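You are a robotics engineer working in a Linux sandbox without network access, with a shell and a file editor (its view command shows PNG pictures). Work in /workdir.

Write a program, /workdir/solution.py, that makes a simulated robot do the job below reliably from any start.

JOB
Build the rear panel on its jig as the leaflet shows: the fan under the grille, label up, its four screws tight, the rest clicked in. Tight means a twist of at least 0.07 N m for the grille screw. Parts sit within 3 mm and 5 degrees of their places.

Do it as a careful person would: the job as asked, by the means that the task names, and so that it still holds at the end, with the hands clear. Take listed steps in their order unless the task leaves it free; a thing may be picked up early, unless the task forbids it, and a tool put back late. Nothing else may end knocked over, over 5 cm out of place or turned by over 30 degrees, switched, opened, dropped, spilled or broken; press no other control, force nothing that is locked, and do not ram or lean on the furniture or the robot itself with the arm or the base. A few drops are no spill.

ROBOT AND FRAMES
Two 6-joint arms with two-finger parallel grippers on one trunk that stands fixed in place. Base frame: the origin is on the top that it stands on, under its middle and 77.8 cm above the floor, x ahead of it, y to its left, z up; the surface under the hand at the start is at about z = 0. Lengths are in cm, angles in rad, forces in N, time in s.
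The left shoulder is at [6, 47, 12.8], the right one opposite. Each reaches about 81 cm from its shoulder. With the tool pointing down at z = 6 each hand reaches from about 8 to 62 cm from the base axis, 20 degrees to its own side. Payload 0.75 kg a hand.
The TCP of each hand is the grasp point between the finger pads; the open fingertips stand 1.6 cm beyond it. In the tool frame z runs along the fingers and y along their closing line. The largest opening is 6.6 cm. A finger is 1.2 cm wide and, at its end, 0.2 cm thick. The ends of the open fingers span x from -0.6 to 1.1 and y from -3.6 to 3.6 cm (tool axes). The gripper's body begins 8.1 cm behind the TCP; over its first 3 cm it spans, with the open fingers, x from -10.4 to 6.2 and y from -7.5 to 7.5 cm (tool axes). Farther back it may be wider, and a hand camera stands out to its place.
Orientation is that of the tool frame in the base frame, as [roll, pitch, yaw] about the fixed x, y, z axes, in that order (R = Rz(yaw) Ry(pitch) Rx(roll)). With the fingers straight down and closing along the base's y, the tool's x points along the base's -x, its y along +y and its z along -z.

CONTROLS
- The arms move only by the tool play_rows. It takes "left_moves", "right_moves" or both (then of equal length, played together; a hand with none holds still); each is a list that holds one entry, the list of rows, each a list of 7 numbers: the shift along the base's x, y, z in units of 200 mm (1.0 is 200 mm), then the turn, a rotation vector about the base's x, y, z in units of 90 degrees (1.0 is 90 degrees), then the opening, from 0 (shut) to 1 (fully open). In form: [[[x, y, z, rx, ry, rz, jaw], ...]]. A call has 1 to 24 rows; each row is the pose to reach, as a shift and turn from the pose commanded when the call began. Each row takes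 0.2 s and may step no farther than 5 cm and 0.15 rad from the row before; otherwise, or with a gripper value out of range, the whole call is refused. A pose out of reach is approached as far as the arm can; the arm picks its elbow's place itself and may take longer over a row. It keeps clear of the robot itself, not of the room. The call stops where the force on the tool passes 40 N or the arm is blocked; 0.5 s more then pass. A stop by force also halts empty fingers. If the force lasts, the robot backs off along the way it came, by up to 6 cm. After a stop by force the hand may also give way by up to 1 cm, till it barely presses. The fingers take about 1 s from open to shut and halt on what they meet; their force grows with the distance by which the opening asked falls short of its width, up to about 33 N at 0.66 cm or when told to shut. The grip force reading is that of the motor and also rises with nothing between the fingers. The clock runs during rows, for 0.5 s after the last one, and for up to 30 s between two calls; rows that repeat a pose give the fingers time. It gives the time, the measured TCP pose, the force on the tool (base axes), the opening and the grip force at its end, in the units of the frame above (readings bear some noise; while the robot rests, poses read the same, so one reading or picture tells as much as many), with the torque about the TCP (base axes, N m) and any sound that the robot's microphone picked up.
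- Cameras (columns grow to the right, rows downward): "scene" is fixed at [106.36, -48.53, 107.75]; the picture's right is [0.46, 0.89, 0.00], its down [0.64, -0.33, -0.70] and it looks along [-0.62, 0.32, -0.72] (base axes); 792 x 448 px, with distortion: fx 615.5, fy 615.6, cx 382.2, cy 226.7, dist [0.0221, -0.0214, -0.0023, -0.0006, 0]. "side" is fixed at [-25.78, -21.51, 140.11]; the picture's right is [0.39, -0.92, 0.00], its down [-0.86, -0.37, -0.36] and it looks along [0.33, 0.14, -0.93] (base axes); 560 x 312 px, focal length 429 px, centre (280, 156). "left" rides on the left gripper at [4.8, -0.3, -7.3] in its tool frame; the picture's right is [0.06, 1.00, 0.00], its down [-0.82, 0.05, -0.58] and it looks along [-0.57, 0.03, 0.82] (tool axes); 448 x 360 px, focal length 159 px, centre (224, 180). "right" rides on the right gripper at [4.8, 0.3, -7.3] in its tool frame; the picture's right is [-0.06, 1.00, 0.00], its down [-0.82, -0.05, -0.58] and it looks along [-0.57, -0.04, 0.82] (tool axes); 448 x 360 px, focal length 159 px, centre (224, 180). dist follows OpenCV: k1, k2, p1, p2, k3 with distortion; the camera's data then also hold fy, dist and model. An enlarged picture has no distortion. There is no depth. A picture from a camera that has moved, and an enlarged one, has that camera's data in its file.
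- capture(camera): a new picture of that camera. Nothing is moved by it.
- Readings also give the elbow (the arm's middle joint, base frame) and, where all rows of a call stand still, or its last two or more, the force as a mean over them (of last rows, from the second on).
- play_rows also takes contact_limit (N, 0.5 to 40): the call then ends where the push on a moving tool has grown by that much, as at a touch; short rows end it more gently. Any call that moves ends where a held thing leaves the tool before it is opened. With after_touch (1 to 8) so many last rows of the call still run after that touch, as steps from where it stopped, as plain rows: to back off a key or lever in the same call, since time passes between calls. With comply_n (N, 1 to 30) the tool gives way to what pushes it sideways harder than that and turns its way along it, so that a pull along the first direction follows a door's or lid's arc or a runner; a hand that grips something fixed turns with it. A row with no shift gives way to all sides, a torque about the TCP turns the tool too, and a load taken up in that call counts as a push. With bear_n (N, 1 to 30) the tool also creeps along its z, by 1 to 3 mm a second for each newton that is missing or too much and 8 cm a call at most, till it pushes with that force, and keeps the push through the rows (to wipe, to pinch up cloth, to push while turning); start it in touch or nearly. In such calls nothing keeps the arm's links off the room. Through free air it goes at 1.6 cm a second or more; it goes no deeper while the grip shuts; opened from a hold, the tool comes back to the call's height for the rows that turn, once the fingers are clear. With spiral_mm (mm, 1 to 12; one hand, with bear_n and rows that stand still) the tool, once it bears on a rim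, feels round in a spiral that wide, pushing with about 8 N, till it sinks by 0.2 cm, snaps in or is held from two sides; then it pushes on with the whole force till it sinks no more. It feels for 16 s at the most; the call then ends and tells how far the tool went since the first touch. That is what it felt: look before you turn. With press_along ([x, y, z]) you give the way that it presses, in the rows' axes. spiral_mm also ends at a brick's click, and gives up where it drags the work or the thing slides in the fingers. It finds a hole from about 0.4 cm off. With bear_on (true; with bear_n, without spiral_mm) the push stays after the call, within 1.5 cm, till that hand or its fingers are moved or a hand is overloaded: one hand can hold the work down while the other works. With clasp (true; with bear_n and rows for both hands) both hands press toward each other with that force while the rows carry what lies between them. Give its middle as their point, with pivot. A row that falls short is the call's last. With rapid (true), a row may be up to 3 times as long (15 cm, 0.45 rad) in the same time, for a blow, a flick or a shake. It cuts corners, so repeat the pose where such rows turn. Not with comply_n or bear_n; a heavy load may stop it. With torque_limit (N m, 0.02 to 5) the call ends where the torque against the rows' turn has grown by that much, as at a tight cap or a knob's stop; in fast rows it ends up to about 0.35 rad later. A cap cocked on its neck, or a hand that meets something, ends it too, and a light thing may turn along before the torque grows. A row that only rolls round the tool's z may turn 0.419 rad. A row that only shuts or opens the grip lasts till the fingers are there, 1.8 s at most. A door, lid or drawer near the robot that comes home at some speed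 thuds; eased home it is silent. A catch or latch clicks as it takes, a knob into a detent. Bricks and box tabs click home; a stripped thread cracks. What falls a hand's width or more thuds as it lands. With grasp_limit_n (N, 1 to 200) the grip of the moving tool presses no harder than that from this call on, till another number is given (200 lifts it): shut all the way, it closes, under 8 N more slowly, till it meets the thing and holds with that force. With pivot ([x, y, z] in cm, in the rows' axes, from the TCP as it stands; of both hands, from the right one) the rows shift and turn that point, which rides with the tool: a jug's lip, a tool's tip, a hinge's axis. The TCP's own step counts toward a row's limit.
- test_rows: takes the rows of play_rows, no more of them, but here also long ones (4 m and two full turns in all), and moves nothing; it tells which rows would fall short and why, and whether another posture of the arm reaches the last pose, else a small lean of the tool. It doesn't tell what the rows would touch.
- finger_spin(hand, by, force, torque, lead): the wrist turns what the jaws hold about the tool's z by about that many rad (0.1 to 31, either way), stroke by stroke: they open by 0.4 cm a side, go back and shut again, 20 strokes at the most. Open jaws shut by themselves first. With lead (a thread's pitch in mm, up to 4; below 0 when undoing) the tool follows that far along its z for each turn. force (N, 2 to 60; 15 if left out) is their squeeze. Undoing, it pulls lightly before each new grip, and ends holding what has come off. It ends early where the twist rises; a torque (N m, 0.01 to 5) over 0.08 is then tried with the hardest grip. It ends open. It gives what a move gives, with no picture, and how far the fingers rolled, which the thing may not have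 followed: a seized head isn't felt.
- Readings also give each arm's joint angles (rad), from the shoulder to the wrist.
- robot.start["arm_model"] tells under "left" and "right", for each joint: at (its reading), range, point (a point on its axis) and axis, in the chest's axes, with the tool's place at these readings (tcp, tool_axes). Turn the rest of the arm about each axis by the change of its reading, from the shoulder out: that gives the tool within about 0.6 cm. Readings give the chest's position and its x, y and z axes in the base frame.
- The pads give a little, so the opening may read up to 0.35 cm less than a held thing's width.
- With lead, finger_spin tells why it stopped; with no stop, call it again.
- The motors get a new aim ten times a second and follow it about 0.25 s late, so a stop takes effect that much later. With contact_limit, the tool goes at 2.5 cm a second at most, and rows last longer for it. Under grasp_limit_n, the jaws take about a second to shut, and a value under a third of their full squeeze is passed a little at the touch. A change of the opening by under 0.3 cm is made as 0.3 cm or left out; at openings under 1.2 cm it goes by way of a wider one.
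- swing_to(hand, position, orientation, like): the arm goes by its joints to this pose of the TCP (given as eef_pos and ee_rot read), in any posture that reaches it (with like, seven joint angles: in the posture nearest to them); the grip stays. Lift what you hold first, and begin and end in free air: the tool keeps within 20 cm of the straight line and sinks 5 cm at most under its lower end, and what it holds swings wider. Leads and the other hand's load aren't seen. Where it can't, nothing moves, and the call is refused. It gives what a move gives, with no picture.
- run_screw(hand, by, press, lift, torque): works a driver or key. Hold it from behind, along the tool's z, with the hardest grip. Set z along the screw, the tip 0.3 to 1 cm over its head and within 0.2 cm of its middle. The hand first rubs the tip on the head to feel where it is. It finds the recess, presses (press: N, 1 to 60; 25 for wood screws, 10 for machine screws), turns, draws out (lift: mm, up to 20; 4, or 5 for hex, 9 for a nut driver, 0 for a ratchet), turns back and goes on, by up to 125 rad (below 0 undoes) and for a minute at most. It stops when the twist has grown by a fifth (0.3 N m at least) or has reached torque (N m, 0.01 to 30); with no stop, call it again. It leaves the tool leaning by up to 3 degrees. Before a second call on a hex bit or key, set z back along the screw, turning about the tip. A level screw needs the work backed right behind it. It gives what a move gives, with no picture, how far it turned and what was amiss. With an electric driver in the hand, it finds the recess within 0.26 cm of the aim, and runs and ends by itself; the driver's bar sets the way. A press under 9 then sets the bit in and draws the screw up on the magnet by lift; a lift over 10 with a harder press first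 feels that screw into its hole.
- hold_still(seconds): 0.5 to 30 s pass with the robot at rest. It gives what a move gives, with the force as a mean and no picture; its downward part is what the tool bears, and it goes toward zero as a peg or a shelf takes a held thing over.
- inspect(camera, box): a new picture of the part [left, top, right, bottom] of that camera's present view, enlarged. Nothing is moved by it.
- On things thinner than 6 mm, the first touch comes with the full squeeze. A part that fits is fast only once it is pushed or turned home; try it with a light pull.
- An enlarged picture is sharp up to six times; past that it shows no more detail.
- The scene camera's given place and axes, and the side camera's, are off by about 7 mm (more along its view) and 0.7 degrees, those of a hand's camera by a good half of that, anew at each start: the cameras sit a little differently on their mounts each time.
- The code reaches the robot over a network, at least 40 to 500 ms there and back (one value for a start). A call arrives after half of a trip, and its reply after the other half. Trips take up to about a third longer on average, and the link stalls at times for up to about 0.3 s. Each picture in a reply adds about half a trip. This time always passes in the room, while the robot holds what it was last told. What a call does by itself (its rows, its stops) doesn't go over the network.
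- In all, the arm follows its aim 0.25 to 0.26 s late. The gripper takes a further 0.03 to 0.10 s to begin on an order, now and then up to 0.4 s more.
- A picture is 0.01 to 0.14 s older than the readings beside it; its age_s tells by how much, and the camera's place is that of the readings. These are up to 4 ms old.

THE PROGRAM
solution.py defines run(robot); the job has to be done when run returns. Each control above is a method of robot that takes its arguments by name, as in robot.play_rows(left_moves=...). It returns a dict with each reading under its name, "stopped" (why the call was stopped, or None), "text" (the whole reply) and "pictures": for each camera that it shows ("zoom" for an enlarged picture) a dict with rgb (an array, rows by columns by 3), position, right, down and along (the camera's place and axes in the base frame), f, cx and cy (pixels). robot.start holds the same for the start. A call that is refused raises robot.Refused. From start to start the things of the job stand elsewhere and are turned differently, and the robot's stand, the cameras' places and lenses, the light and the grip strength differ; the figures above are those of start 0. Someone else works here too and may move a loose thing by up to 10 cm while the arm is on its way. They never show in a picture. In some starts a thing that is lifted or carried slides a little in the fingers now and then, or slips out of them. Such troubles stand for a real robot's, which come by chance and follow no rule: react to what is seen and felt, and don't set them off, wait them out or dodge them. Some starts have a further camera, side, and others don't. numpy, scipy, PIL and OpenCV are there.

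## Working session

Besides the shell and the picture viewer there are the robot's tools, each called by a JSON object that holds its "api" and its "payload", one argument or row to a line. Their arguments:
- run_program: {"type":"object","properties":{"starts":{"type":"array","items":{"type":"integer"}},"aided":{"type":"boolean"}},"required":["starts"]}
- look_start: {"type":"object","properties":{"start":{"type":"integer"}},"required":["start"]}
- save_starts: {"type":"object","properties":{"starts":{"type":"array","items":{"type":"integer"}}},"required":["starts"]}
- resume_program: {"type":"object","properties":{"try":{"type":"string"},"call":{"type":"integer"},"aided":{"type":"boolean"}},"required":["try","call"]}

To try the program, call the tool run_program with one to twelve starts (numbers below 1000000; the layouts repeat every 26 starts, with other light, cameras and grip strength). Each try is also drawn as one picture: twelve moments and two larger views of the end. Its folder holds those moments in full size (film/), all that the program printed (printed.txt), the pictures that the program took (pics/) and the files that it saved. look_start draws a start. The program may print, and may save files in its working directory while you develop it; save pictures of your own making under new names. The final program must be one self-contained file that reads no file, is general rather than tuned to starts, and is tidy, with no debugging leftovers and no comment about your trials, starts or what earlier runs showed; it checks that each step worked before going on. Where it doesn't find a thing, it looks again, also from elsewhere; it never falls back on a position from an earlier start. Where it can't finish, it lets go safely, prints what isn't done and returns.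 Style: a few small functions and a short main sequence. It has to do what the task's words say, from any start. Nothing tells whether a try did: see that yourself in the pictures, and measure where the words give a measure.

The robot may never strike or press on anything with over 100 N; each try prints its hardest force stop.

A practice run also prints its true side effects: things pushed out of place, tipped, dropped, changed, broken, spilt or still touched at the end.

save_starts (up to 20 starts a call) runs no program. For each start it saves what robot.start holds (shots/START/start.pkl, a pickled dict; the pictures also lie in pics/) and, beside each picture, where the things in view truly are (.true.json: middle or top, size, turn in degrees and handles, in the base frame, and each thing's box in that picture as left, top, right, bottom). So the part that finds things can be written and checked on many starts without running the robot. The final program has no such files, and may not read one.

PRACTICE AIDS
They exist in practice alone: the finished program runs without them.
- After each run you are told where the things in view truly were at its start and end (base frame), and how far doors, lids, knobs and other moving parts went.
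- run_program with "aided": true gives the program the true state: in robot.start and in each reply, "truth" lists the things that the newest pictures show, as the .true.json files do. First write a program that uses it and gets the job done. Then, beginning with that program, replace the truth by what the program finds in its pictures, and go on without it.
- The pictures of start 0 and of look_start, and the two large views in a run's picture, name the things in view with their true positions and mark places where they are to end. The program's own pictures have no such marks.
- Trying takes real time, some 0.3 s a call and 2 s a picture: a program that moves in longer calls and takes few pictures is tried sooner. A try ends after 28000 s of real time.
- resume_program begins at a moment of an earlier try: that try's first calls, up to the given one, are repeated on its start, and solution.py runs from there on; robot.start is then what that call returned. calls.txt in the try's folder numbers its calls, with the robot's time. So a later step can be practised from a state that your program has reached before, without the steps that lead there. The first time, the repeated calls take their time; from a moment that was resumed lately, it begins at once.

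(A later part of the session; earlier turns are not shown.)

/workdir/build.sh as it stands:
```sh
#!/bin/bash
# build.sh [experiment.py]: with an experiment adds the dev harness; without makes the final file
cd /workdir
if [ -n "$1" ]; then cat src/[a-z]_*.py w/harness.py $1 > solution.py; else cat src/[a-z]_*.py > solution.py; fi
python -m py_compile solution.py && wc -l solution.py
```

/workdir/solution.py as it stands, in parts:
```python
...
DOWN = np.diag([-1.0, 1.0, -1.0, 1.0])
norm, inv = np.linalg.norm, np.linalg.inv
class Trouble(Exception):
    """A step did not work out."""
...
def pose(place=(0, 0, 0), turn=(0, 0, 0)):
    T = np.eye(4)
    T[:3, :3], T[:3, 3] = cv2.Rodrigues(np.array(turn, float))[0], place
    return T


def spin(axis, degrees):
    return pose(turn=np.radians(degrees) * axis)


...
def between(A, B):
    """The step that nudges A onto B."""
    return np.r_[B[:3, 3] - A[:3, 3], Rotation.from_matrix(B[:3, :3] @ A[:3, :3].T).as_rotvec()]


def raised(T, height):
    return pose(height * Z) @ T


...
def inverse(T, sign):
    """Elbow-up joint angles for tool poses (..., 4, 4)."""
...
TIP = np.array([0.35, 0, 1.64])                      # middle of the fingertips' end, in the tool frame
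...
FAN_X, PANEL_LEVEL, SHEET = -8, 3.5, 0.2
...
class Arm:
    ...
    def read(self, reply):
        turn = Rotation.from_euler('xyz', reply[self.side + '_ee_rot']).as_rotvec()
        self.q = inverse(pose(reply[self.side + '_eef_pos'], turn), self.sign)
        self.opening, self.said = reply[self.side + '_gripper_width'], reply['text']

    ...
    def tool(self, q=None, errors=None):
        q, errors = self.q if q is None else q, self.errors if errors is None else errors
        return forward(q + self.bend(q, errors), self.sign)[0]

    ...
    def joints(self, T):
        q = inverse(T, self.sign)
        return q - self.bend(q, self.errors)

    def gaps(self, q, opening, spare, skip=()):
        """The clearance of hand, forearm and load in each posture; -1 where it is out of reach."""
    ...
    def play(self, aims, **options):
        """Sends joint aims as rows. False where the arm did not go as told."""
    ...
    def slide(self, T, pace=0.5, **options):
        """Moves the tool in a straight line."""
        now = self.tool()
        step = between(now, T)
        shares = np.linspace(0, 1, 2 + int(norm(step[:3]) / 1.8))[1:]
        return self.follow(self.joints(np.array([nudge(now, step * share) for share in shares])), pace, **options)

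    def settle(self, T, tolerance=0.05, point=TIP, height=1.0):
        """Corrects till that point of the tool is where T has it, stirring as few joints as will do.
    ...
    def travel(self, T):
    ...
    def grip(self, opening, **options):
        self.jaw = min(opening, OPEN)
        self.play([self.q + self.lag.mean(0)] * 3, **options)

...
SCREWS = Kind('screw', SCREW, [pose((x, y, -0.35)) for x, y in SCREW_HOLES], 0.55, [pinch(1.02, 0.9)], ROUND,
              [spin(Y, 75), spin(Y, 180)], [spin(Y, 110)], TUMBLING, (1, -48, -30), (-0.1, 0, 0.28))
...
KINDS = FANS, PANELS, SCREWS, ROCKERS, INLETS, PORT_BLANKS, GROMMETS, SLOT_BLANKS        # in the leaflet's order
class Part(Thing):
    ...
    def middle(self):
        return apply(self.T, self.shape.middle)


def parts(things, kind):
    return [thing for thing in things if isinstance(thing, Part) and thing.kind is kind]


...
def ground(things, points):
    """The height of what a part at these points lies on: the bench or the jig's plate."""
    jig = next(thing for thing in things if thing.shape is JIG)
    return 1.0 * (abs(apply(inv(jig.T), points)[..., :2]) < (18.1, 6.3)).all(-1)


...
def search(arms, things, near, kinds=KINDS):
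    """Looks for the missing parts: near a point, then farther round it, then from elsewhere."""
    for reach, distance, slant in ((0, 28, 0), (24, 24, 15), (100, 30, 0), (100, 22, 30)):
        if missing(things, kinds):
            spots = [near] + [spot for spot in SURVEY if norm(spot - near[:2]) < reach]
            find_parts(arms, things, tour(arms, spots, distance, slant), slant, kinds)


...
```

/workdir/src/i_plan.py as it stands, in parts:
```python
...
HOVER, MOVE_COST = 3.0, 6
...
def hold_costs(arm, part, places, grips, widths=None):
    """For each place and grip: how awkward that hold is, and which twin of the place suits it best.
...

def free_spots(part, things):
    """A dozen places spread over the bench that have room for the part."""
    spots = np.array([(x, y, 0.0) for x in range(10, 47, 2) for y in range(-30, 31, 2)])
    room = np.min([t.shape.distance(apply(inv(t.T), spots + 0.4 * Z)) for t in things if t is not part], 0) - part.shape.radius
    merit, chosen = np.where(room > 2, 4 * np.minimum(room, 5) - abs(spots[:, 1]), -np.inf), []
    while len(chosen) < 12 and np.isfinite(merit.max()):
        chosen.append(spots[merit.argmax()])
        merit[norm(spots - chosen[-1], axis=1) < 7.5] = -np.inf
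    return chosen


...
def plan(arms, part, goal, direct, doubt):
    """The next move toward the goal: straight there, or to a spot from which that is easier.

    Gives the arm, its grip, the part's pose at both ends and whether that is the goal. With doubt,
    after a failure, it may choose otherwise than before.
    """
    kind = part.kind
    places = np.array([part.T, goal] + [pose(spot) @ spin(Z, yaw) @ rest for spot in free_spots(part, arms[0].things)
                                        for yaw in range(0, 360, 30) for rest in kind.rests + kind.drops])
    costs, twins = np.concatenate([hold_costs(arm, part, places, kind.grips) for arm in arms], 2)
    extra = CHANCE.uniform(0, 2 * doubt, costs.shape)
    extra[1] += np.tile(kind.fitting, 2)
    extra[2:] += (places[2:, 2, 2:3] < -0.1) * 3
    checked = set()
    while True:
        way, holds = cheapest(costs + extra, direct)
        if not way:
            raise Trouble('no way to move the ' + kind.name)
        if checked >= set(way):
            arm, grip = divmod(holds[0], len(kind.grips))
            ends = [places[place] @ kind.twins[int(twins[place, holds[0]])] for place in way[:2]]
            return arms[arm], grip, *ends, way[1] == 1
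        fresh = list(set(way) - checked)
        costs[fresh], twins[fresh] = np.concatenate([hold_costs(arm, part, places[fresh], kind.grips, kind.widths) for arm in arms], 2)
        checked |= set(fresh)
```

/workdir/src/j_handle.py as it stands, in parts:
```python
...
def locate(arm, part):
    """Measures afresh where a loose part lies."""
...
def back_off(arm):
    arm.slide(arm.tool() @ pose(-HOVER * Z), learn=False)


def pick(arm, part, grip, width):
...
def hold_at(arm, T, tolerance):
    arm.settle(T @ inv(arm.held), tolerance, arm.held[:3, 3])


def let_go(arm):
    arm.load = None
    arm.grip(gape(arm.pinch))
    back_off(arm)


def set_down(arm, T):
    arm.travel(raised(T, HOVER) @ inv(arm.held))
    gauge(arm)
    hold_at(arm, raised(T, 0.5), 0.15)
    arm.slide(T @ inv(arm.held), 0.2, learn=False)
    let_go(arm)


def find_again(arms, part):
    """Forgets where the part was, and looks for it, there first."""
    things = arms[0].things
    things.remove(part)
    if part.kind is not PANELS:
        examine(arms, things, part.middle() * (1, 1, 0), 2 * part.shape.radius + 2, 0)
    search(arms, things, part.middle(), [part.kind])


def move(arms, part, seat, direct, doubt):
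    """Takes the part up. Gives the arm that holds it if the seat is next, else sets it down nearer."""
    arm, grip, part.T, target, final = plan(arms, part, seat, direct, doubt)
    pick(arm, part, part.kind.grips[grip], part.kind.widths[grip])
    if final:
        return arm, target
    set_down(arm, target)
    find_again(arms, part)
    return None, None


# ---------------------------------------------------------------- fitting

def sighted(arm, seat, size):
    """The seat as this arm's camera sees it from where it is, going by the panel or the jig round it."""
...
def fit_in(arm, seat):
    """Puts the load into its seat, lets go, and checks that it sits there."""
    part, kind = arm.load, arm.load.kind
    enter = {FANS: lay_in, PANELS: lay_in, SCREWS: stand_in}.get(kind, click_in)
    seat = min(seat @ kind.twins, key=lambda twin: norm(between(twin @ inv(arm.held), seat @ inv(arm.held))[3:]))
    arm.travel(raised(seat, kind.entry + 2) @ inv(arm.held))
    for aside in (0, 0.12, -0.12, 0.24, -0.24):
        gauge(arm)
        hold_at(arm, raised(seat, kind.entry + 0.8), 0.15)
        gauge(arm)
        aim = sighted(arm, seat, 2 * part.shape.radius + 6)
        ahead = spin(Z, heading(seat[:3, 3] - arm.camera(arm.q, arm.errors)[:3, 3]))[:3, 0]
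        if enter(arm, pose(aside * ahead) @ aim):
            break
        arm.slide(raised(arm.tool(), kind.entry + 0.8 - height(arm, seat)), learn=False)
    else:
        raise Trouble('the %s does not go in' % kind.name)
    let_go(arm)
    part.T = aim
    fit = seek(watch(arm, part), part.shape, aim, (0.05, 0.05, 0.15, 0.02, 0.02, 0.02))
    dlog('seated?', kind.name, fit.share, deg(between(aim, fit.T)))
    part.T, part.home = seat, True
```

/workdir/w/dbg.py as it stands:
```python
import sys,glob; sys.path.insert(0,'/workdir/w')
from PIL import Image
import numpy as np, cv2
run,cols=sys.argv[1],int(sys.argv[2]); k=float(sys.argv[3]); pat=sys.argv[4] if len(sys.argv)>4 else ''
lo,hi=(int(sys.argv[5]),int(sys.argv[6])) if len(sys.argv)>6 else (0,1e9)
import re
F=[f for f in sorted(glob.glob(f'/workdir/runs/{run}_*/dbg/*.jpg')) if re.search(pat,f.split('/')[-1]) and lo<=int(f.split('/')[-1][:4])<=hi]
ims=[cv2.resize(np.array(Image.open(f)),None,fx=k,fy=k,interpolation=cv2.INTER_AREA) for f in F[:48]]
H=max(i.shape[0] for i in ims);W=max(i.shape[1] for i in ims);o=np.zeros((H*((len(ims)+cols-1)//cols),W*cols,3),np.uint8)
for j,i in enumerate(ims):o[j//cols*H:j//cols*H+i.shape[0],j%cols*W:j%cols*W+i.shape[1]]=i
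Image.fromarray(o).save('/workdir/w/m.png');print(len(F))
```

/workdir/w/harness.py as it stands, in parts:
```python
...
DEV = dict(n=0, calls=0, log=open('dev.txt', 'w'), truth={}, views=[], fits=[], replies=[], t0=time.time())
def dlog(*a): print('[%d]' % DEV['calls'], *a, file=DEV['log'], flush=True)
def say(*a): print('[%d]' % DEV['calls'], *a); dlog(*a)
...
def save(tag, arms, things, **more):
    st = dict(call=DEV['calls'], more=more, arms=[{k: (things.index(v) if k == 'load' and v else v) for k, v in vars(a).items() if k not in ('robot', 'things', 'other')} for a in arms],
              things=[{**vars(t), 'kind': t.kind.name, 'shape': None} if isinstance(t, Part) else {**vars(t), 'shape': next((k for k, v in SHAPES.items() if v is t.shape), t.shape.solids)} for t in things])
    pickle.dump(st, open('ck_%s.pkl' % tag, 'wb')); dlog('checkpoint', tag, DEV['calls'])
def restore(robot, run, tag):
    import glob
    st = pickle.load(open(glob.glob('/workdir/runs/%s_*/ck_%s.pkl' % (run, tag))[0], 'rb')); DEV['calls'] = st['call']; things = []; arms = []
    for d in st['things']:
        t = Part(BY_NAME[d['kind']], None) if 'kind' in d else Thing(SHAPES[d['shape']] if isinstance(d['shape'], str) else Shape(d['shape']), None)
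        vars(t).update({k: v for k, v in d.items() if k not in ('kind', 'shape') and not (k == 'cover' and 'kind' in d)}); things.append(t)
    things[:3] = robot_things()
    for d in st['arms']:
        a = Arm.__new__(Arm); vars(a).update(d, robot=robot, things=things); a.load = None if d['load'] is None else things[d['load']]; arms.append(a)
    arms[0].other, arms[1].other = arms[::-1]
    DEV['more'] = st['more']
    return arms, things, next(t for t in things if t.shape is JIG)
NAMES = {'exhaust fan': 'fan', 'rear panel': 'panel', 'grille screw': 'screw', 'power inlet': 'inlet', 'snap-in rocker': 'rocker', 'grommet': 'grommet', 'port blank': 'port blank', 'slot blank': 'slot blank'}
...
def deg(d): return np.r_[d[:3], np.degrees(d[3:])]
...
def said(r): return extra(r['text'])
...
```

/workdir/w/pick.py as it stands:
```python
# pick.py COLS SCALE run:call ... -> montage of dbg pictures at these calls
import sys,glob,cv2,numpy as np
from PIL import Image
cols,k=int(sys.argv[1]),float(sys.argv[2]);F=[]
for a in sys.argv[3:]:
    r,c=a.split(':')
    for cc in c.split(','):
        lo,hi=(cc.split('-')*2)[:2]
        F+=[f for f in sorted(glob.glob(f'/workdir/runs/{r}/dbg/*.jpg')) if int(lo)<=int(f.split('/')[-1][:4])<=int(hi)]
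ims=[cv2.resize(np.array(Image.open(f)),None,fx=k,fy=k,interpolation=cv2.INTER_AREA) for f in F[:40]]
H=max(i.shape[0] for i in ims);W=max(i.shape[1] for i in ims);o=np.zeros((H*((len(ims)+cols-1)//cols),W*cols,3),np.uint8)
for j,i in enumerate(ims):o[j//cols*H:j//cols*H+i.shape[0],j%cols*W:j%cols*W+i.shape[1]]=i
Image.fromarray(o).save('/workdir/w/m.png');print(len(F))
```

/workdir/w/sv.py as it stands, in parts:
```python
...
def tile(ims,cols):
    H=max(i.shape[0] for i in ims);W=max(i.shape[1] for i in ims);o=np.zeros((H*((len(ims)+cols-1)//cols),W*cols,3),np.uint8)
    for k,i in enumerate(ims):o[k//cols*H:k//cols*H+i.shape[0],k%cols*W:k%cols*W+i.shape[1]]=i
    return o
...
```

View /workdir/w/m.png

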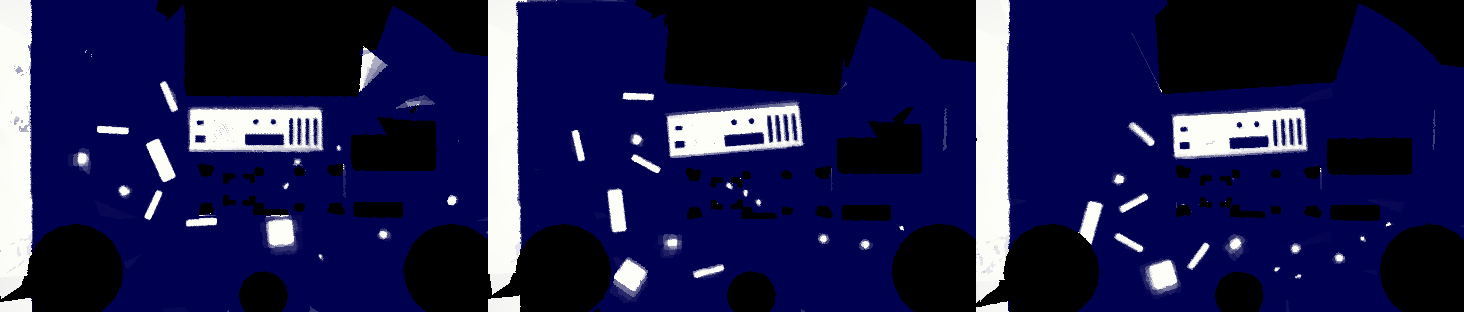

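```bash
cd /workdir && python - <<'E'
def sub(p,a,b):
    s=open(p).read(); assert a in s,(p,a); open(p,'w').write(s.replace(a,b))
s=open('src/j_handle.py').read()
a=s.index('def set_down'); b=s.index('# ---------------------------------------------------------------- fitting')
s=s[:a]+'''def set_down(arm, T):
    part = arm.load
    arm.travel(raised(T, HOVER) @ inv(arm.held))
    hold_at(arm, raised(T, 0.5), 0.15)
    arm.slide(T @ inv(arm.held), 0.2, learn=False)
    let_go(arm)
    locate(arm, part)


def put_away(arm):
    """Sets the load down wherever that is handiest."""
    places = stages(arm.load, arm.things)
    costs, twins = hold_costs(arm, arm.load, places, inv(arm.held)[None], np.array([arm.pinch]))
    if not np.isfinite(costs.min()):
        raise Trouble('no place to set down the ' + arm.load.kind.name)
    set_down(arm, places[costs.argmin()] @ arm.load.kind.twins[twins[costs.argmin(), 0]])


def move(arms, part, seat, direct, doubt):
    """Takes the part up. Gives the arm and the pose to fit it in if that is next, else sets it down nearer."""
    arm, grip, part.T, target, final = plan(arms, part, seat, direct, doubt)
    pick(arm, part, part.kind.grips[grip], part.kind.widths[grip])
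    return (arm, target) if final else set_down(arm, target)


'''+s[b:]
s=s.replace('''    seat = min(seat @ kind.twins, key=lambda twin: norm(between(twin @ inv(arm.held), seat @ inv(arm.held))[3:]))
''','')
open('src/j_handle.py','w').write(s)
sub('src/i_plan.py','''def free_spots(part, things):
    """A dozen places spread over the bench that have room for the part."""''','''def stages(part, things):
    """Poses to set the part down in, at a dozen spots spread over the bench that have room for it."""''')
sub('src/i_plan.py','''    return chosen
''','''    return np.array([pose(spot) @ spin(Z, yaw) @ rest for spot in chosen for yaw in range(0, 360, 30)
                     for rest in part.kind.rests + part.kind.drops]).reshape(-1, 4, 4)
''')
sub('src/i_plan.py','''    places = np.array([part.T, goal] + [pose(spot) @ spin(Z, yaw) @ rest for spot in free_spots(part, arms[0].things)
                                        for yaw in range(0, 360, 30) for rest in kind.rests + kind.drops])
''','''    places = np.array([part.T, goal, *stages(part, arms[0].things)])
''')
sub('w/harness.py',"glob.glob('/workdir/runs/%s_*/ck_%s.pkl' % (run, tag))[0]","glob.glob('/workdir/runs/%s/ck_%s.pkl' % (run if 'start' in run else run + '_*', tag))[0]")
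E
cat > src/k_job.py <<'E'


# ---------------------------------------------------------------- tightening

SWEEP, TWIST, SLACK = 2.7, 0.1, 1.7                  # of a stroke either way; N m to stop at; opening between strokes


def roll(arm, angle, step, **options):
    """Turns the last joint alone to that angle; higher is clockwise from above. False if it was stopped."""
    aims = np.tile(inverse(arm.aim, arm.sign), (2, 1))
    aims[1, 5] = arm.sign * angle
    return arm.play(np.linspace(*aims, 2 + int(np.ptp(aims[:, 5]) / step))[1:], **options)


def over_screw(arm, seat, angle):
    """The upright hand round a screw, its finger ends on the sheet and its last joint at that angle."""
    T = pose(seat[:3, 3] + (SCREWS.entry - 0.05) * Z) @ DOWN @ pose(-TIP[2] * Z)
    return T @ pose(turn=(angle - arm.sign * arm.joints(T)[5]) * Z)


def tighten(arms, screw):
    """Turns a screw in with the fingers, stroke by stroke, till it has twice resisted the twist."""
    arm = max(arms, key=lambda arm: arm.gaps(arm.joints(over_screw(arm, screw.T, 0))[None], SLACK, 0, arm.things)[0])
    arm.jaw = SLACK
    arm.travel(raised(over_screw(arm, screw.T, -SWEEP), 2))
    hold, stops = over_screw(arm, sighted(arm, screw.T, 7), -SWEEP), 0
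    arm.settle(raised(hold, 0.8), point=TIP * Z)
    for _ in range(14):
        arm.settle(hold, 0.06, TIP * Z)
        arm.grip(0)
        gripped = arm.opening > 0.6
        stopped = gripped and not roll(arm, SWEEP, 0.1 if stops else 0.3, torque_limit=TWIST)
        dlog('stroke', gripped, stopped, arm.opening, arm.q[5] * arm.sign, arm.said[-200:] if stopped else '')
        stops = stops + 1 if stopped else 0
        arm.grip(SLACK)
        if stops == 2 or not gripped:
            break
        roll(arm, -SWEEP, 0.4)
    back_off(arm)
    return stops == 2


# ---------------------------------------------------------------- the job

TRIES = 8


def loose(things, kind):
    return [part for part in parts(things, kind) if not part.home]


def persist(arms, step, *args):
    """Repeats a step till it says it is done. After a mishap it frees the hands and finds what was lost."""
    things, lost, doubt = arms[0].things, None, 0
    for _ in range(3 * TRIES):
        try:
            for arm in arms:
                if arm.load:
                    put_away(arm)
            if lost:
                search(arms, things, lost.middle(), [lost.kind])
            lost = None
            if step(arms, doubt, *args):
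                return
        except Trouble as trouble:
            print('Trying again:', trouble)
            doubt += 1
            if isinstance(trouble, Lost):
                lost = trouble.part
                things.remove(lost)
            if doubt == TRIES:
                break
    raise Trouble('gave up')


def clear_jig(arms, doubt, mounted):
    """Moves a part that lies where the panel will be."""
    lying = [part for kind in KINDS for part in loose(arms[0].things, kind) if ground(arms[0].things, part.middle())]
    if lying:
        part = lying[doubt % len(lying)]
        move(arms, part, mounted @ part.kind.seats[0], False, doubt)
    return not lying


def install(arms, doubt, kind, seat):
    """Moves a part of this kind toward the seat, and into it if it can."""
    things = arms[0].things
    if not loose(things, kind):
        search(arms, things, seat[:3, 3], [kind])
    choice = sorted(loose(things, kind), key=lambda part: norm(part.middle() - seat[:3, 3]))
    if not choice:
        raise Trouble('no %s is to be found' % kind.name)
    fitting = move(arms, choice[doubt // 2 % len(choice)], seat, True, doubt)
    if fitting:
        fit_in(*fitting)
    return bool(fitting)
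E
cat > w/trace.py <<'E'

# ---- dev tracing of the handling
def true_near(part):
    ts = [t for t in DEV['truth'] if NAMES.get(t['name']) == part.kind.name and 'yaw' in t]
    t = min(ts, key=lambda t: norm(t['centre'] - part.middle()), default=None)
    return t and (t['centre'], t['yaw'], t['tilt'])
_plan = plan
def plan(arms, part, goal, direct, doubt):
    t0 = time.process_time(); r = _plan(arms, part, goal, direct, doubt); arm, g, a, b, final = r; G = part.kind.grips[g]
    lean = lambda T: np.degrees(np.arccos(-(T @ G)[2, 2]))
    dlog('PLAN', part.kind.name, arm.side, 'from', part.middle().round(1), 'to', b[:3, 3].round(1), 'z %.2f' % b[2, 2], 'final', final, 'lean %.0f %.0f' % (lean(a), lean(b)), 'w', part.kind.widths[g], '%.1f s' % (time.process_time() - t0)); DEV['grip'] = G
    return r
_gauge = gauge
def gauge(arm):
    h = arm.held; _gauge(arm); d = deg(between(arm.tool() @ h, arm.tool() @ arm.held))
    dlog('GAUGE', arm.load.kind.name, 'change', d, 'vs nominal', deg(between(inv(DEV['grip']), arm.held)) if 'grip' in DEV else '', 'w', arm.opening)
_fit_in = fit_in
def fit_in(arm, seat):
    part = arm.load; _fit_in(arm, seat); dlog('FITTED', part.kind.name, part.middle(), true_near(part))
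def wrap(name):
    f = globals()[name]
    def g(arm, seat):
        r = f(arm, seat); dlog('ENTER', name, r, deg(between(seat, arm.tool() @ arm.held)), said(DEV['last'])); return r
    globals()[name] = g
for n in ('lay_in', 'click_in', 'stand_in'): wrap(n)
_print = print
def print(*a, **k):
    if k.get('file') is None and not str(a[0]).startswith('['): dlog('PRINT', *a)
    _print(*a, **k)
def steps_of(jig):
    mounted = raised(jig.T, PANEL_LEVEL); out = [('clear', clear_jig, mounted)]
    for kind in KINDS:
        out += [('%s%d' % (kind.name[:2], i), install, kind, mounted @ s) for i, s in enumerate(kind.seats)]
        if kind is SCREWS: out += [('t%d' % i, None, i) for i in range(4)]
    return out
def go(arms, things, jig, first, last='sl3'):
    S = steps_of(jig); names = [s[0] for s in S]
    for name, f, *args in S[names.index(first):names.index(last) + 1]:
        dlog('STEP', name)
        if f: persist(arms, f, *args)
        else:
            screw = [s for s in parts(things, SCREWS)][args[0]]; ok = tighten(arms, screw); dlog('TIGHT', ok, true_near(screw))
            if not ok: print('not tight', args[0])
        save(name, arms, things)
E
sed -i 's#w/harness.py $1#w/harness.py w/trace.py $1#' build.sh
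cat > exp/p1.py <<'E'
def experiment(robot):
    arms, things, jig = restore(robot, '054_start0', 's')
    go(arms, things, jig, 'clear', 'sc0')
E
./build.sh exp/p1.py && cd /tmp && python -c "exec(open('/workdir/solution.py').read())"
```

```text
1548 solution.py
```

{"api": "resume_program", "payload": {
  "try": "054_start0",
  "call": 211,
  "aided": true
}}

```text
start 0: the program ran to its end; ended at 764 s after 139 calls; force stops 0; side effects: none; picture: runs/055_start0/film.png
truly, at the start (base frame, cm): exhaust fan middle [15.1, -4.4, 1.3], turned -85.0 degrees; rear panel middle [40.4, 1.8, 0.8], turned -90.0 degrees; grille screw middle [32.8, -8.6, 0.7], turned 41.0 degrees; grille screw middle [26.7, -5.8, 1.4], turned -34.0 degrees; grille screw middle [36.3, -19.0, 0.4], turned 0.0 degrees; power inlet middle [33.5, 45.3, 1.3], turned 176.0 degrees; snap-in rocker middle [25.5, 34.8, 0.8], turned -49.0 degrees; port blank middle [33.0, 25.5, 0.9], turned -155.0 degrees; grommet middle [22.8, -46.9, 0.7], turned 113.0 degrees; grommet middle [14.6, -30.0, 0.7], turned 161.0 degrees; slot blank middle [49.0, 23.5, 0.9], turned -67.0 degrees; slot blank middle [40.6, 37.5, 0.9], turned 177.0 degrees; slot blank middle [21.9, 27.4, 0.9], turned -115.0 degrees; slot blank middle [17.6, 15.4, 0.9], turned -177.0 degrees; cross screwdriver middle [34.5, -28.6, 10.1], turned -90.0 degrees; rear panel leaflet middle [59.3, -2.6, 13.3], turned -89.0 degrees
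truly, at the end (base frame, cm): exhaust fan middle [25.8, 6.0, 2.3], turned -90.0 degrees; rear panel middle [25.8, -2.0, 4.3], turned -90.0 degrees; grille screw middle [23.2, 8.1, 3.9], turned -158.0 degrees; grille screw middle [13.4, -20.4, 0.4], turned -47.0 degrees; grille screw middle [36.3, -19.0, 0.4], turned 0.0 degrees; power inlet middle [33.5, 45.3, 1.3], turned 176.0 degrees; snap-in rocker middle [25.5, 34.8, 0.8], turned -49.0 degrees; port blank middle [33.0, 25.5, 0.9], turned -155.0 degrees; grommet middle [22.8, -46.9, 0.7], turned 113.0 degrees; grommet middle [14.6, -30.0, 0.7], turned 161.0 degrees; slot blank middle [49.0, 23.5, 0.9], turned -67.0 degrees; slot blank middle [40.6, 37.5, 0.9], turned 177.0 degrees; slot blank middle [21.9, 27.4, 0.9], turned -115.0 degrees; slot blank middle [17.6, 15.4, 0.9], turned -177.0 degrees; exhaust fan rotor middle [25.8, 6.0, 2.2], turned to 0.0 degrees (shut 0.0, open 360.0); cross screwdriver middle [34.5, -28.6, 10.1], turned -90.0 degrees
truly, parts that move: way bar (green end pushed in: it drives in; red: o slides from -5 (shut) to 5 (open) mm: 5 at the start, 5 to 5 on the way, 5 at the end; exhaust fan rotor turns from 0 (shut) to 360 (open) degrees: 0 at the start, 0 to 0 on the way, 0 at the end
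real 205 s, 350 calls
```

```bash
cd /workdir && cat > w/lg.sh <<'E'
#!/bin/bash
# lg.sh RUN [pattern] [lo] [hi]: key lines of a run's log
grep -E "${2:-STEP|PLAN|GAUGE|ENTER|FITTED|PRINT|seated|TIGHT|stroke|identify}" /workdir/runs/$1*/dev.txt | awk -F'[][]' -v lo=${3:-0} -v hi=${4:-99999} '$2>=lo && $2<=hi' | sed 's/array//g; s/  */ /g; s/\[ /[/g; s/ \]/]/g' | cut -c1-${W:-200}
E
chmod +x w/lg.sh; w/lg.sh 055 "STEP|PLAN|GAUGE|ENTER|FITTED|PRINT|seated|TIGHT|stroke|identify|fit (panel|jig)"; python w/dbg.py 055 6 0.6
```

```text
[211] STEP clear
[211] PLAN screw right from [27.4 -5.7 1.4] to [14. -20.7 0.2] z 0.26 final False lean 3 3 w 0.9 1.6 s
[214] identify 0.71 ('screw', ([27.39, -5.67, 1.4]), ([-0.8 , 0.54, 0.26])) area 3311
[225] GAUGE screw change [-0.17 0.03 -0.19 4.44 7.79 -0.91] vs nominal [-0.13 -0. 0.14 -0.19 -9.36 0.74] w 0.8
[231] identify 0.81 ('screw', ([14.07, -20.24, 0.4]), ([0.06, 0.96, 0.26])) area 3622
[231] STEP fa0
[231] PLAN fan left from [15.8 -4.3 1.3] to [26.5 6.1 1.] z 1.00 final True lean 0 0 w 6 0.1 s
[250] GAUGE fan change [0.01 -0.03 -0.03 0.02 0.19 -0.01] vs nominal [-0.04 -0. 0.02 0.12 -0.23 -0.03] w 5.91
[252] GAUGE fan change [-0. -0. -0.01 -0.03 0.12 -0.03] vs nominal [-0.04 -0.01 0.03 0.24 -0.26 -0.] w 5.91
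[255] GAUGE fan change [0. 0. 0. 0.07 -0.06 -0.01] vs nominal [-0.03 -0.01 0.03 0.18 -0.19 0.01] w 5.91
[256] fit jig share 0.88 moved [-0. -0. -0.05 0.08 0.08 0.02] at [26.48 -1.89 -0.05]
[261] ENTER lay_in True [0.04 -0.04 0.07 0.04 -0.07 0.] 
[264] seated? fan 0.85617477 [-0. -0.03 0.01 -0.07 0.1 -0.08]
[264] FITTED fan [26.48 6.12 2.25] ([25.8, 6.0, 2.3], -90.0, 0)
[264] STEP pa0
[264] PLAN panel left from [41.2 1.9 0.8] to [26.5 -1.9 3.5] z 1.00 final True lean 0 0 w 0.15 0.1 s
[266] fit panel share 0.78 moved [-0.05 0.06 -0.07 -0.22 -0.14 -0.09] at [41.12 1.94 -0.05]
[273] fit panel share 0.78 moved [0. -0.06 -0.15 -0.11 0.88 0.06] at [40.94 2.06 1.27]
[273] GAUGE panel change [0. -0.06 -0.15 -0.11 0.88 0.06] vs nominal [-0.09 -0. 0.12 0.52 -0.36 -0.] w 0.11
[275] fit panel share 0.76 moved [-0.01 0. -0.03 0.25 0.2 -0.04] at [26.48 -1.88 6.4]
[275] GAUGE panel change [-0.01 0. -0.03 0.25 0.2 -0.04] vs nominal [-0.09 -0.01 0.14 0.72 -0.12 0.04] w 0.11
[277] fit panel share 0.77 moved [-0.02 0.01 0.02 0.21 0.07 -0.06] at [26.46 -1.85 5.18]
[277] GAUGE panel change [-0.02 0.01 0.02 0.21 0.07 -0.06] vs nominal [-0.09 -0.03 0.13 0.79 0.09 0.1] w 0.11
[278] fit jig share 0.18 moved [0.04 0. 0. -0.03 -0.01 -0.01] at [26.53 -1.88 0.]
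[281] ENTER lay_in True [-0.03 -0.01 -0.06 0.02 0.14 -0.] 
[284] fit panel share 0.77 moved [-0. -0.02 -0.13 -0.83 -0.75 -0.23] at [26.48 -1.9 3.37]
[284] seated? panel 0.77263343 [-0. -0.02 -0.13 -0.83 -0.75 -0.23]
[284] FITTED panel [26.48 -1.88 4.3] ([25.8, -2.0, 4.3], -90.0, 0)
[284] STEP sc0
[284] PLAN screw right from [33.5 -8.5 0.7] to [13.4 -8.3 0.8] z -0.34 final False lean 30 40 w 0.9 4.3 s
[288] identify 0.97 ('screw', ([33.47, -8.49, 0.7]), ([0., 0., -1.])) area 4011
[297] GAUGE screw change [0.08 0.21 0.03 -5.45 0.46 -0.27] vs nominal [-0.15 0.11 0.12 4.68 0.83 2.97] w 0.76
[305] identify 0.71 ('screw', ([13.94, -7.86, 0.4]), ([0.88, 0.39, 0.26])) area 2932
[305] PLAN screw right from [13.9 -7.9 0.4] to [14. -8.7 0.2] z 0.26 final False lean 3 3 w 0.9 1.2 s
[307] identify 0.78 ('screw', ([13.78, -8.06, 0.4]), ([0.87, 0.42, 0.26])) area 3638
[314] GAUGE screw change [0.1 0.07 -0.01 0.46 0.6 -0.45] vs nominal [-0.09 0. 0.02 -0.69 0.32 0.16] w 0.8
[323] identify 0.77 ('screw', ([14.05, -7.98, 0.4]), ([0. , 0.97, 0.26])) area 3474
[323] PLAN screw right from [14. -8. 0.4] to [24. 8.6 3.2] z 1.00 final True lean 39 36 w 0.9 1.0 s
[326] identify 0.83 ('screw', ([14.06, -7.99, 0.4]), ([0.03, 0.97, 0.26])) area 3633
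[336] GAUGE screw change [0.09 -0.02 0.33 -11.73 0.29 0.55] vs nominal [0.1 -0.01 -0.03 0.45 11.75 -0.61] w 0.8
[340] GAUGE screw change [0.01 0.03 -0.03 -1.46 1.07 0.25] vs nominal [0.1 -0.01 0.02 -0.09 13.49 -0.45] w 0.8
[343] GAUGE screw change [0.01 0.04 -0.01 0.28 0.92 0.14] vs nominal [0.08 -0.01 0.06 -0.89 13.54 0.11] w 0.8
[344] fit panel share 0.91 moved [0.01 0. -0.09 0.16 0.09 0.02] at [26.5 -1.88 3.41]
[347] GAUGE screw change [0.01 0.01 0. -0.39 -0.58 0.15] vs nominal [0.07 -0.01 0.07 -0.48 13.71 -0.46] w 0.8
[347] ENTER stand_in True [-0.02 0.02 0.34 -0.55 -0.31 0.28] 5.97 times; it has an f, cx and cy of its own
[350] seated? screw 0.41944444 [0.1 -0.05 -0.17 0.71 1.18 0.01]
[350] FITTED screw [23.97 8.61 3.85] ([23.2, 8.1, 3.9], -158.0, 63)
[350] PRINT real 205 s, 350 calls
28
```

View /workdir/w/m.png

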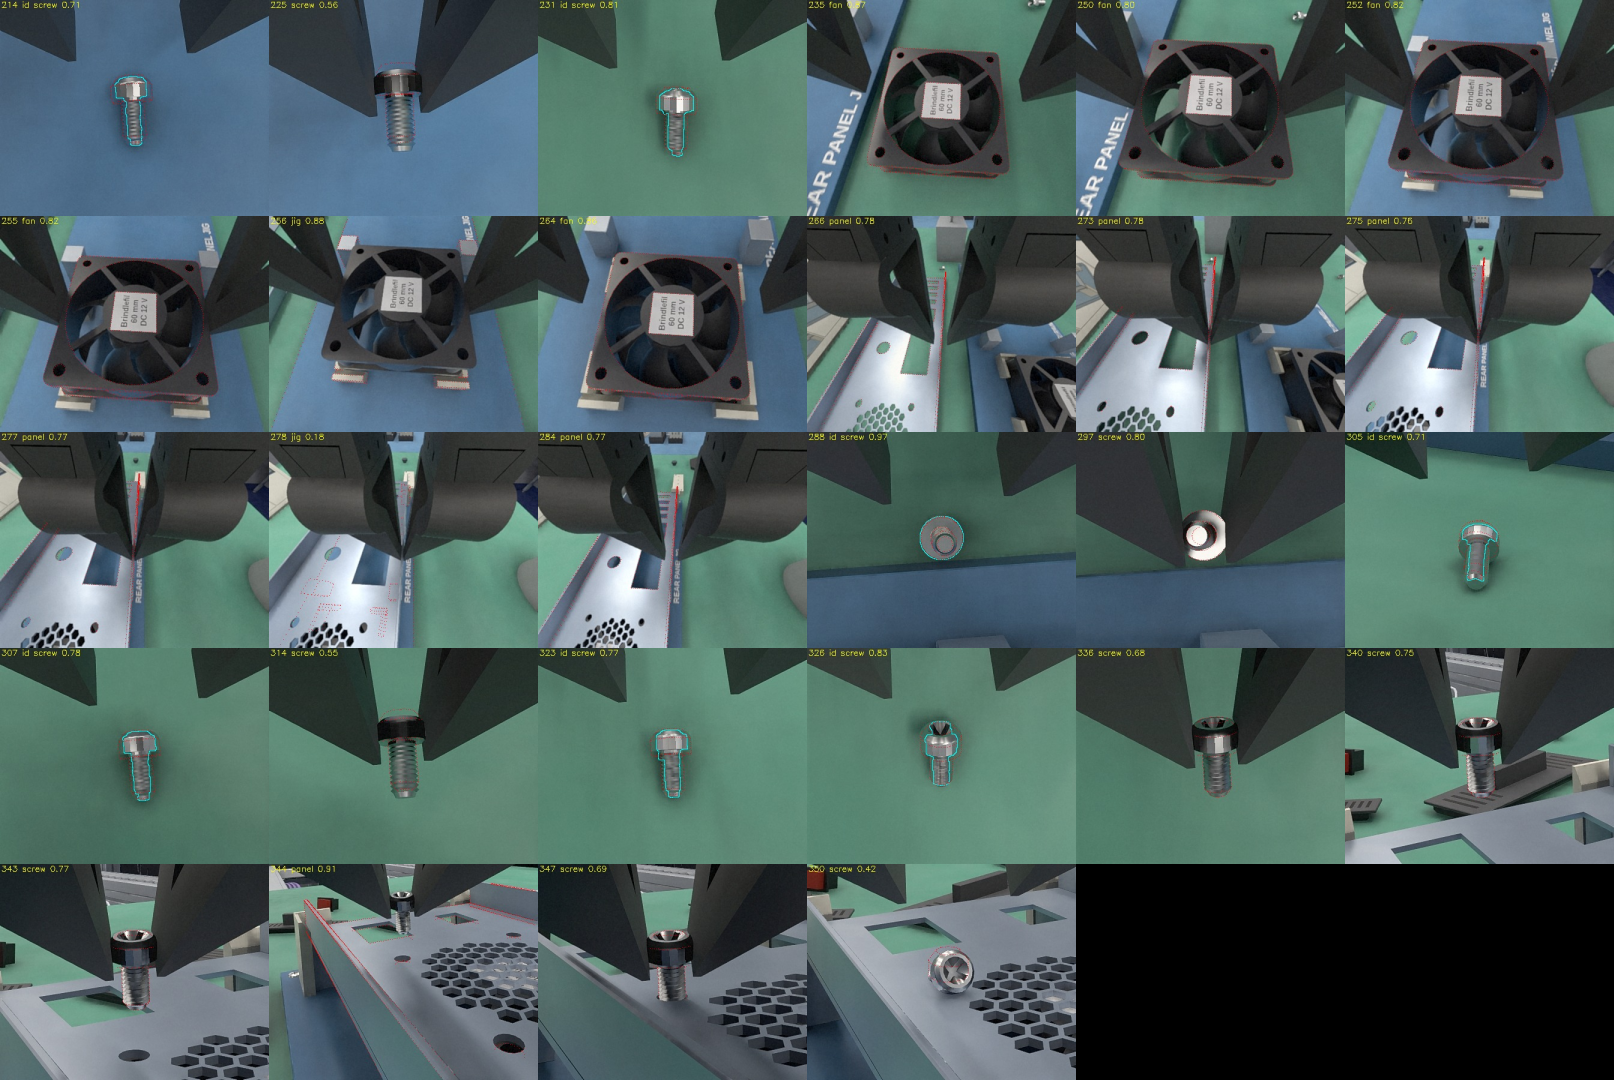

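```bash
cd /workdir && W=230 w/lg.sh 055 "." 341 350 | cut -c1-230; python w/pick.py 3 1.2 055_start0:343,347,350
```

```text
[341] play_rows right {'right_moves': 4} t 753.3 [24.29, 6.86, 6.7] F [-1.4, 0.5, 3.0] w 0.8 33.2 
[341] follow want [8, 28, 42, -336, -85, 339] miss [2, 4, -4, 26, 4, -30] aim-q [2, 0, -3, 24, -2, -26] tip miss [-0.12 0.09 -0.13]
[342] play_rows right {'right_moves': 3} t 754.7 [24.26, 6.94, 6.61] F [-1.1, -2.2, 2.6] w 0.8 32.5 
[342] follow want [0, 3, 0, 41, -6, -46] miss [0, 0, 3, 24, -6, -19] aim-q [-1, -3, -4, 27, -10, -26] tip miss [-0.09 -0.01 -0.04]
[343] fit screw share 0.77 moved [0.01 0.04 -0.01 0.28 0.92 0.14] at [24.09 8.65 4.53]
[343] GAUGE screw change [0.01 0.04 -0.01 0.28 0.92 0.14] vs nominal [0.08 -0.01 0.06 -0.89 13.54 0.11] w 0.8
[344] fit panel share 0.91 moved [0.01 0. -0.09 0.16 0.09 0.02] at [26.5 -1.88 3.41]
[345] play_rows right {'right_moves': 3} t 758.0 [24.33, 6.95, 5.96] F [-0.7, -1.1, 2.3] w 0.8 33.3 
[345] follow want [8, 13, 7, -311, -5, 311] miss [3, -1, 0, -54, 7, 50] aim-q [4, -3, -1, -47, 0, 45] tip miss [-0.03 -0.03 -0.]
[346] play_rows right {'right_moves': 3} t 759.5 [24.29, 6.94, 5.62] F [-2.1, -1.7, 4.1] w 0.8 32.9 
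[346] follow want [0, 12, 0, 0, 0, 0] miss [-2, 6, 0, 27, -1, -24] aim-q [-1, 3, -7, 30, 0, -27] tip miss [0.02 -0.08 -0.35]
[347] fit screw share 0.69 moved [0.01 0.01 0. -0.39 -0.58 0.15] at [23.97 8.63 3.44]
[347] GAUGE screw change [0.01 0.01 0. -0.39 -0.58 0.15] vs nominal [0.07 -0.01 0.07 -0.48 13.71 -0.46] w 0.8
[347] ENTER stand_in True [-0.02 0.02 0.34 -0.55 -0.31 0.28] 5.97 times; it has an f, cx and cy of its own
[348] play_rows right {'right_moves': 3} t 761.6 [24.56, 6.84, 5.62] F [2.2, 2.8, -0.8] w 1.88 0.0 
[349] play_rows right {'right_moves': 4} t 763.3 [23.7, 4.71, 7.68] F [2.4, 8.7, -5.6] w 1.88 0.0 
[349] follow want [4, -98, 87, 65, 10, -63] miss [-3, 2, 1, 37, -7, -36] aim-q [0, -46, 0, 43, 0, -45] tip miss [-0. -0.01 -0.13]
[350] fit screw share 0.42 moved [0.1 -0.05 -0.17 0.71 1.18 0.01] at [24.09 8.56 2.93]
[350] seated? screw 0.41944444 [0.1 -0.05 -0.17 0.71 1.18 0.01]
[350] FITTED screw [23.97 8.61 3.85] ([23.2, 8.1, 3.9], -158.0, 63)
[350] checkpoint sc0 350
[350] PRINT real 205 s, 350 calls
3
```

View /workdir/w/m.png

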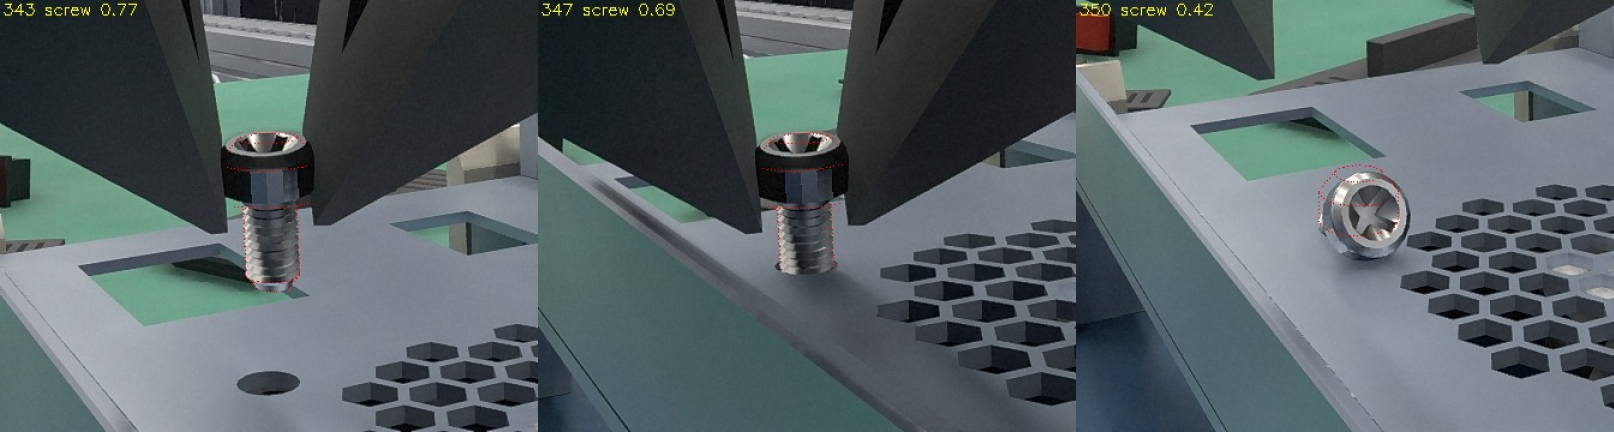

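```bash
cd /workdir && python - <<'E'
import pickle,numpy as np
R=pickle.load(open('/workdir/runs/055_start0/replies.pkl','rb'))
for r in R:
    if 338<=r['call']<=349: print(r['call'], r['right_joint angles'], r['right_eef_pos'], r['right_ee_rot'])
for t in ('pa0','sc0'):
  st=pickle.load(open('/workdir/runs/055_start0/ck_%s.pkl'%t,'rb')); print([np.round(a['lag']*1000) for a in st['arms']])
E
```

```text
338 [1.257, 0.337, 0.0, 1.716, -0.152, 0.258, 0.108] [24.33, 6.84, 11.83] [-3.061, 0.831, -1.829]
339 [1.258, 0.4, 0.0, 1.73, -0.131, 0.206, 0.168] [24.09, 7.11, 8.39] [3.126, 0.808, -1.943]
341 [1.264, 0.426, 0.0, 1.773, -0.48, 0.119, 0.524] [24.29, 6.86, 6.7] [-3.14, 0.84, -1.951]
342 [1.264, 0.428, 0.0, 1.773, -0.482, 0.115, 0.515] [24.26, 6.94, 6.61] [-3.131, 0.839, -1.936]
345 [1.269, 0.442, 0.0, 1.778, -0.73, 0.105, 0.768] [24.33, 6.95, 5.96] [-3.119, 0.845, -1.937]
346 [1.269, 0.449, 0.0, 1.778, -0.747, 0.105, 0.782] [24.29, 6.94, 5.62] [-3.112, 0.84, -1.93]
348 [1.264, 0.449, 0.0, 1.778, -0.75, 0.106, 0.78] [24.56, 6.84, 5.62] [-3.107, 0.839, -1.927]
349 [1.271, 0.347, 0.0, 1.866, -0.733, 0.122, 0.763] [23.7, 4.71, 7.68] [-3.1, 0.839, -1.923]
[array([[ -3., -43.,  -4.,  -3.,  -7.,  -3.],
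       [  4., -14.,   3.,   1.,  -4.,   4.]]), array([[ -1., -30., -11.,  -4.,  -5.,  -4.],
       [  4.,   5.,  -1.,   2.,   2.,   5.]])]
[array([[ -2., -36.,  -5.,  -4.,  -3.,  -3.],
       [  5., -10.,   1.,  -0.,   2.,   4.]]), array([[ -1., -48., -13.,  -0.,  -4.,  -9.],
       [  2.,  -3.,  -1.,   6.,   7.,   2.]])]
```

```bash
cd /workdir && cat > exp/p2.py <<'E'
def experiment(robot):
    arms, things, jig = restore(robot, '055_start0', 'sc0'); arm = arms[1]
    arm.travel(pose((26, -5, 12)) @ spin(Z, 60) @ DOWN)
    arm.grip(3)
    def series(tag, rows_of):
        Q = []
        for k in range(12):
            r = robot.play_rows(right_moves=[rows_of(k)]); Q.append(r['right_joint angles'])
        Q = np.array(Q)[:, [0, 1, 3, 4, 5, 6]] * 1000; say(tag, np.diff(Q, axis=0).std(0), (Q[:, 0] - Q[0, 0]).round())
    series('zero', lambda k: [[0] * 6 + [.5]] * 2)
    series('zero+jaw', lambda k: [[0] * 6 + [.3 + .2 * (k % 2)]] * 2)
    series('tiny', lambda k: [[0, 0, 1e-4 * (-1) ** k, 0, 0, 0, .5]] * 2)
    series('small', lambda k: [[0, 0, 3e-3 * (-1) ** k, 0, 0, 0, .5]] * 2)
    series('there and back', lambda k: [[0, 0, 3e-3, 0, 0, 0, .5], [0] * 6 + [.5]])
    series('zero', lambda k: [[0] * 6 + [.5]] * 2)
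E
./build.sh exp/p2.py
```

```text
1560 solution.py
```

{"api": "resume_program", "payload": {
  "try": "055_start0",
  "call": 350,
  "aided": true
}}

```text
start 0: the program ran to its end; ended at 863 s after 74 calls; force stops 0; side effects: none; picture: runs/056_start0/film.png
truly, at the start (base frame, cm): exhaust fan middle [15.1, -4.4, 1.3], turned -85.0 degrees; rear panel middle [40.4, 1.8, 0.8], turned -90.0 degrees; grille screw middle [32.8, -8.6, 0.7], turned 41.0 degrees; grille screw middle [26.7, -5.8, 1.4], turned -34.0 degrees; grille screw middle [36.3, -19.0, 0.4], turned 0.0 degrees; power inlet middle [33.5, 45.3, 1.3], turned 176.0 degrees; snap-in rocker middle [25.5, 34.8, 0.8], turned -49.0 degrees; port blank middle [33.0, 25.5, 0.9], turned -155.0 degrees; grommet middle [22.8, -46.9, 0.7], turned 113.0 degrees; grommet middle [14.6, -30.0, 0.7], turned 161.0 degrees; slot blank middle [49.0, 23.5, 0.9], turned -67.0 degrees; slot blank middle [40.6, 37.5, 0.9], turned 177.0 degrees; slot blank middle [21.9, 27.4, 0.9], turned -115.0 degrees; slot blank middle [17.6, 15.4, 0.9], turned -177.0 degrees; cross screwdriver middle [34.5, -28.6, 10.1], turned -90.0 degrees; rear panel leaflet middle [59.3, -2.6, 13.3], turned -89.0 degrees
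truly, at the end (base frame, cm): exhaust fan middle [25.8, 6.0, 2.3], turned -90.0 degrees; rear panel middle [25.8, -2.0, 4.3], turned -90.0 degrees; grille screw middle [23.2, 8.1, 3.9], turned -158.0 degrees; grille screw middle [36.3, -19.0, 0.4], turned 0.0 degrees; power inlet middle [33.5, 45.3, 1.3], turned 176.0 degrees; snap-in rocker middle [25.5, 34.8, 0.8], turned -49.0 degrees; port blank middle [33.0, 25.5, 0.9], turned -155.0 degrees; grommet middle [22.8, -46.9, 0.7], turned 113.0 degrees; grommet middle [14.6, -30.0, 0.7], turned 161.0 degrees; slot blank middle [49.0, 23.5, 0.9], turned -67.0 degrees; slot blank middle [40.6, 37.5, 0.9], turned 177.0 degrees; slot blank middle [21.9, 27.4, 0.9], turned -115.0 degrees; slot blank middle [17.6, 15.4, 0.9], turned -177.0 degrees; exhaust fan rotor middle [25.8, 6.0, 2.2], turned to 0.0 degrees (shut 0.0, open 360.0); cross screwdriver middle [34.5, -28.6, 10.1], turned -90.0 degrees; way bar (green end pushed in: it drives in; red: o middle [33.9, -37.3, 10.8], slid to 0.5 (shut -0.5, open 0.5)
truly, parts that move: way bar (green end pushed in: it drives in; red: o slides from -5 (shut) to 5 (open) mm: 5 at the start, 5 to 5 on the way, 5 at the end; exhaust fan rotor turns from 0 (shut) to 360 (open) degrees: 0 at the start, 0 to 0 on the way, 0 at the end
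[364] zero [0.29 0.62 0.   0.57 0.57 0.  ] [0. 0. 0. 0. 0. 0. 1. 1. 1. 1. 1. 1.]
[376] zero+jaw [0.   0.57 0.   0.   0.   0.  ] [0. 0. 0. 0. 0. 0. 0. 0. 0. 0. 0. 0.]
[388] tiny [0.   0.   0.29 0.   0.57 0.  ] [0. 0. 0. 0. 0. 0. 0. 0. 0. 0. 0. 0.]
[400] small [0.   0.57 0.78 0.57 0.29 0.  ] [0. 0. 0. 0. 0. 0. 0. 0. 0. 0. 0. 0.]
[412] there and back [0.   0.   0.57 0.   0.57 0.  ] [0. 0. 0. 0. 0. 0. 0. 0. 0. 0. 0. 0.]
[424] zero [0. 0. 0. 0. 0. 0.] [0. 0. 0. 0. 0. 0. 0. 0. 0. 0. 0. 0.]
real 91 s, 424 calls
```

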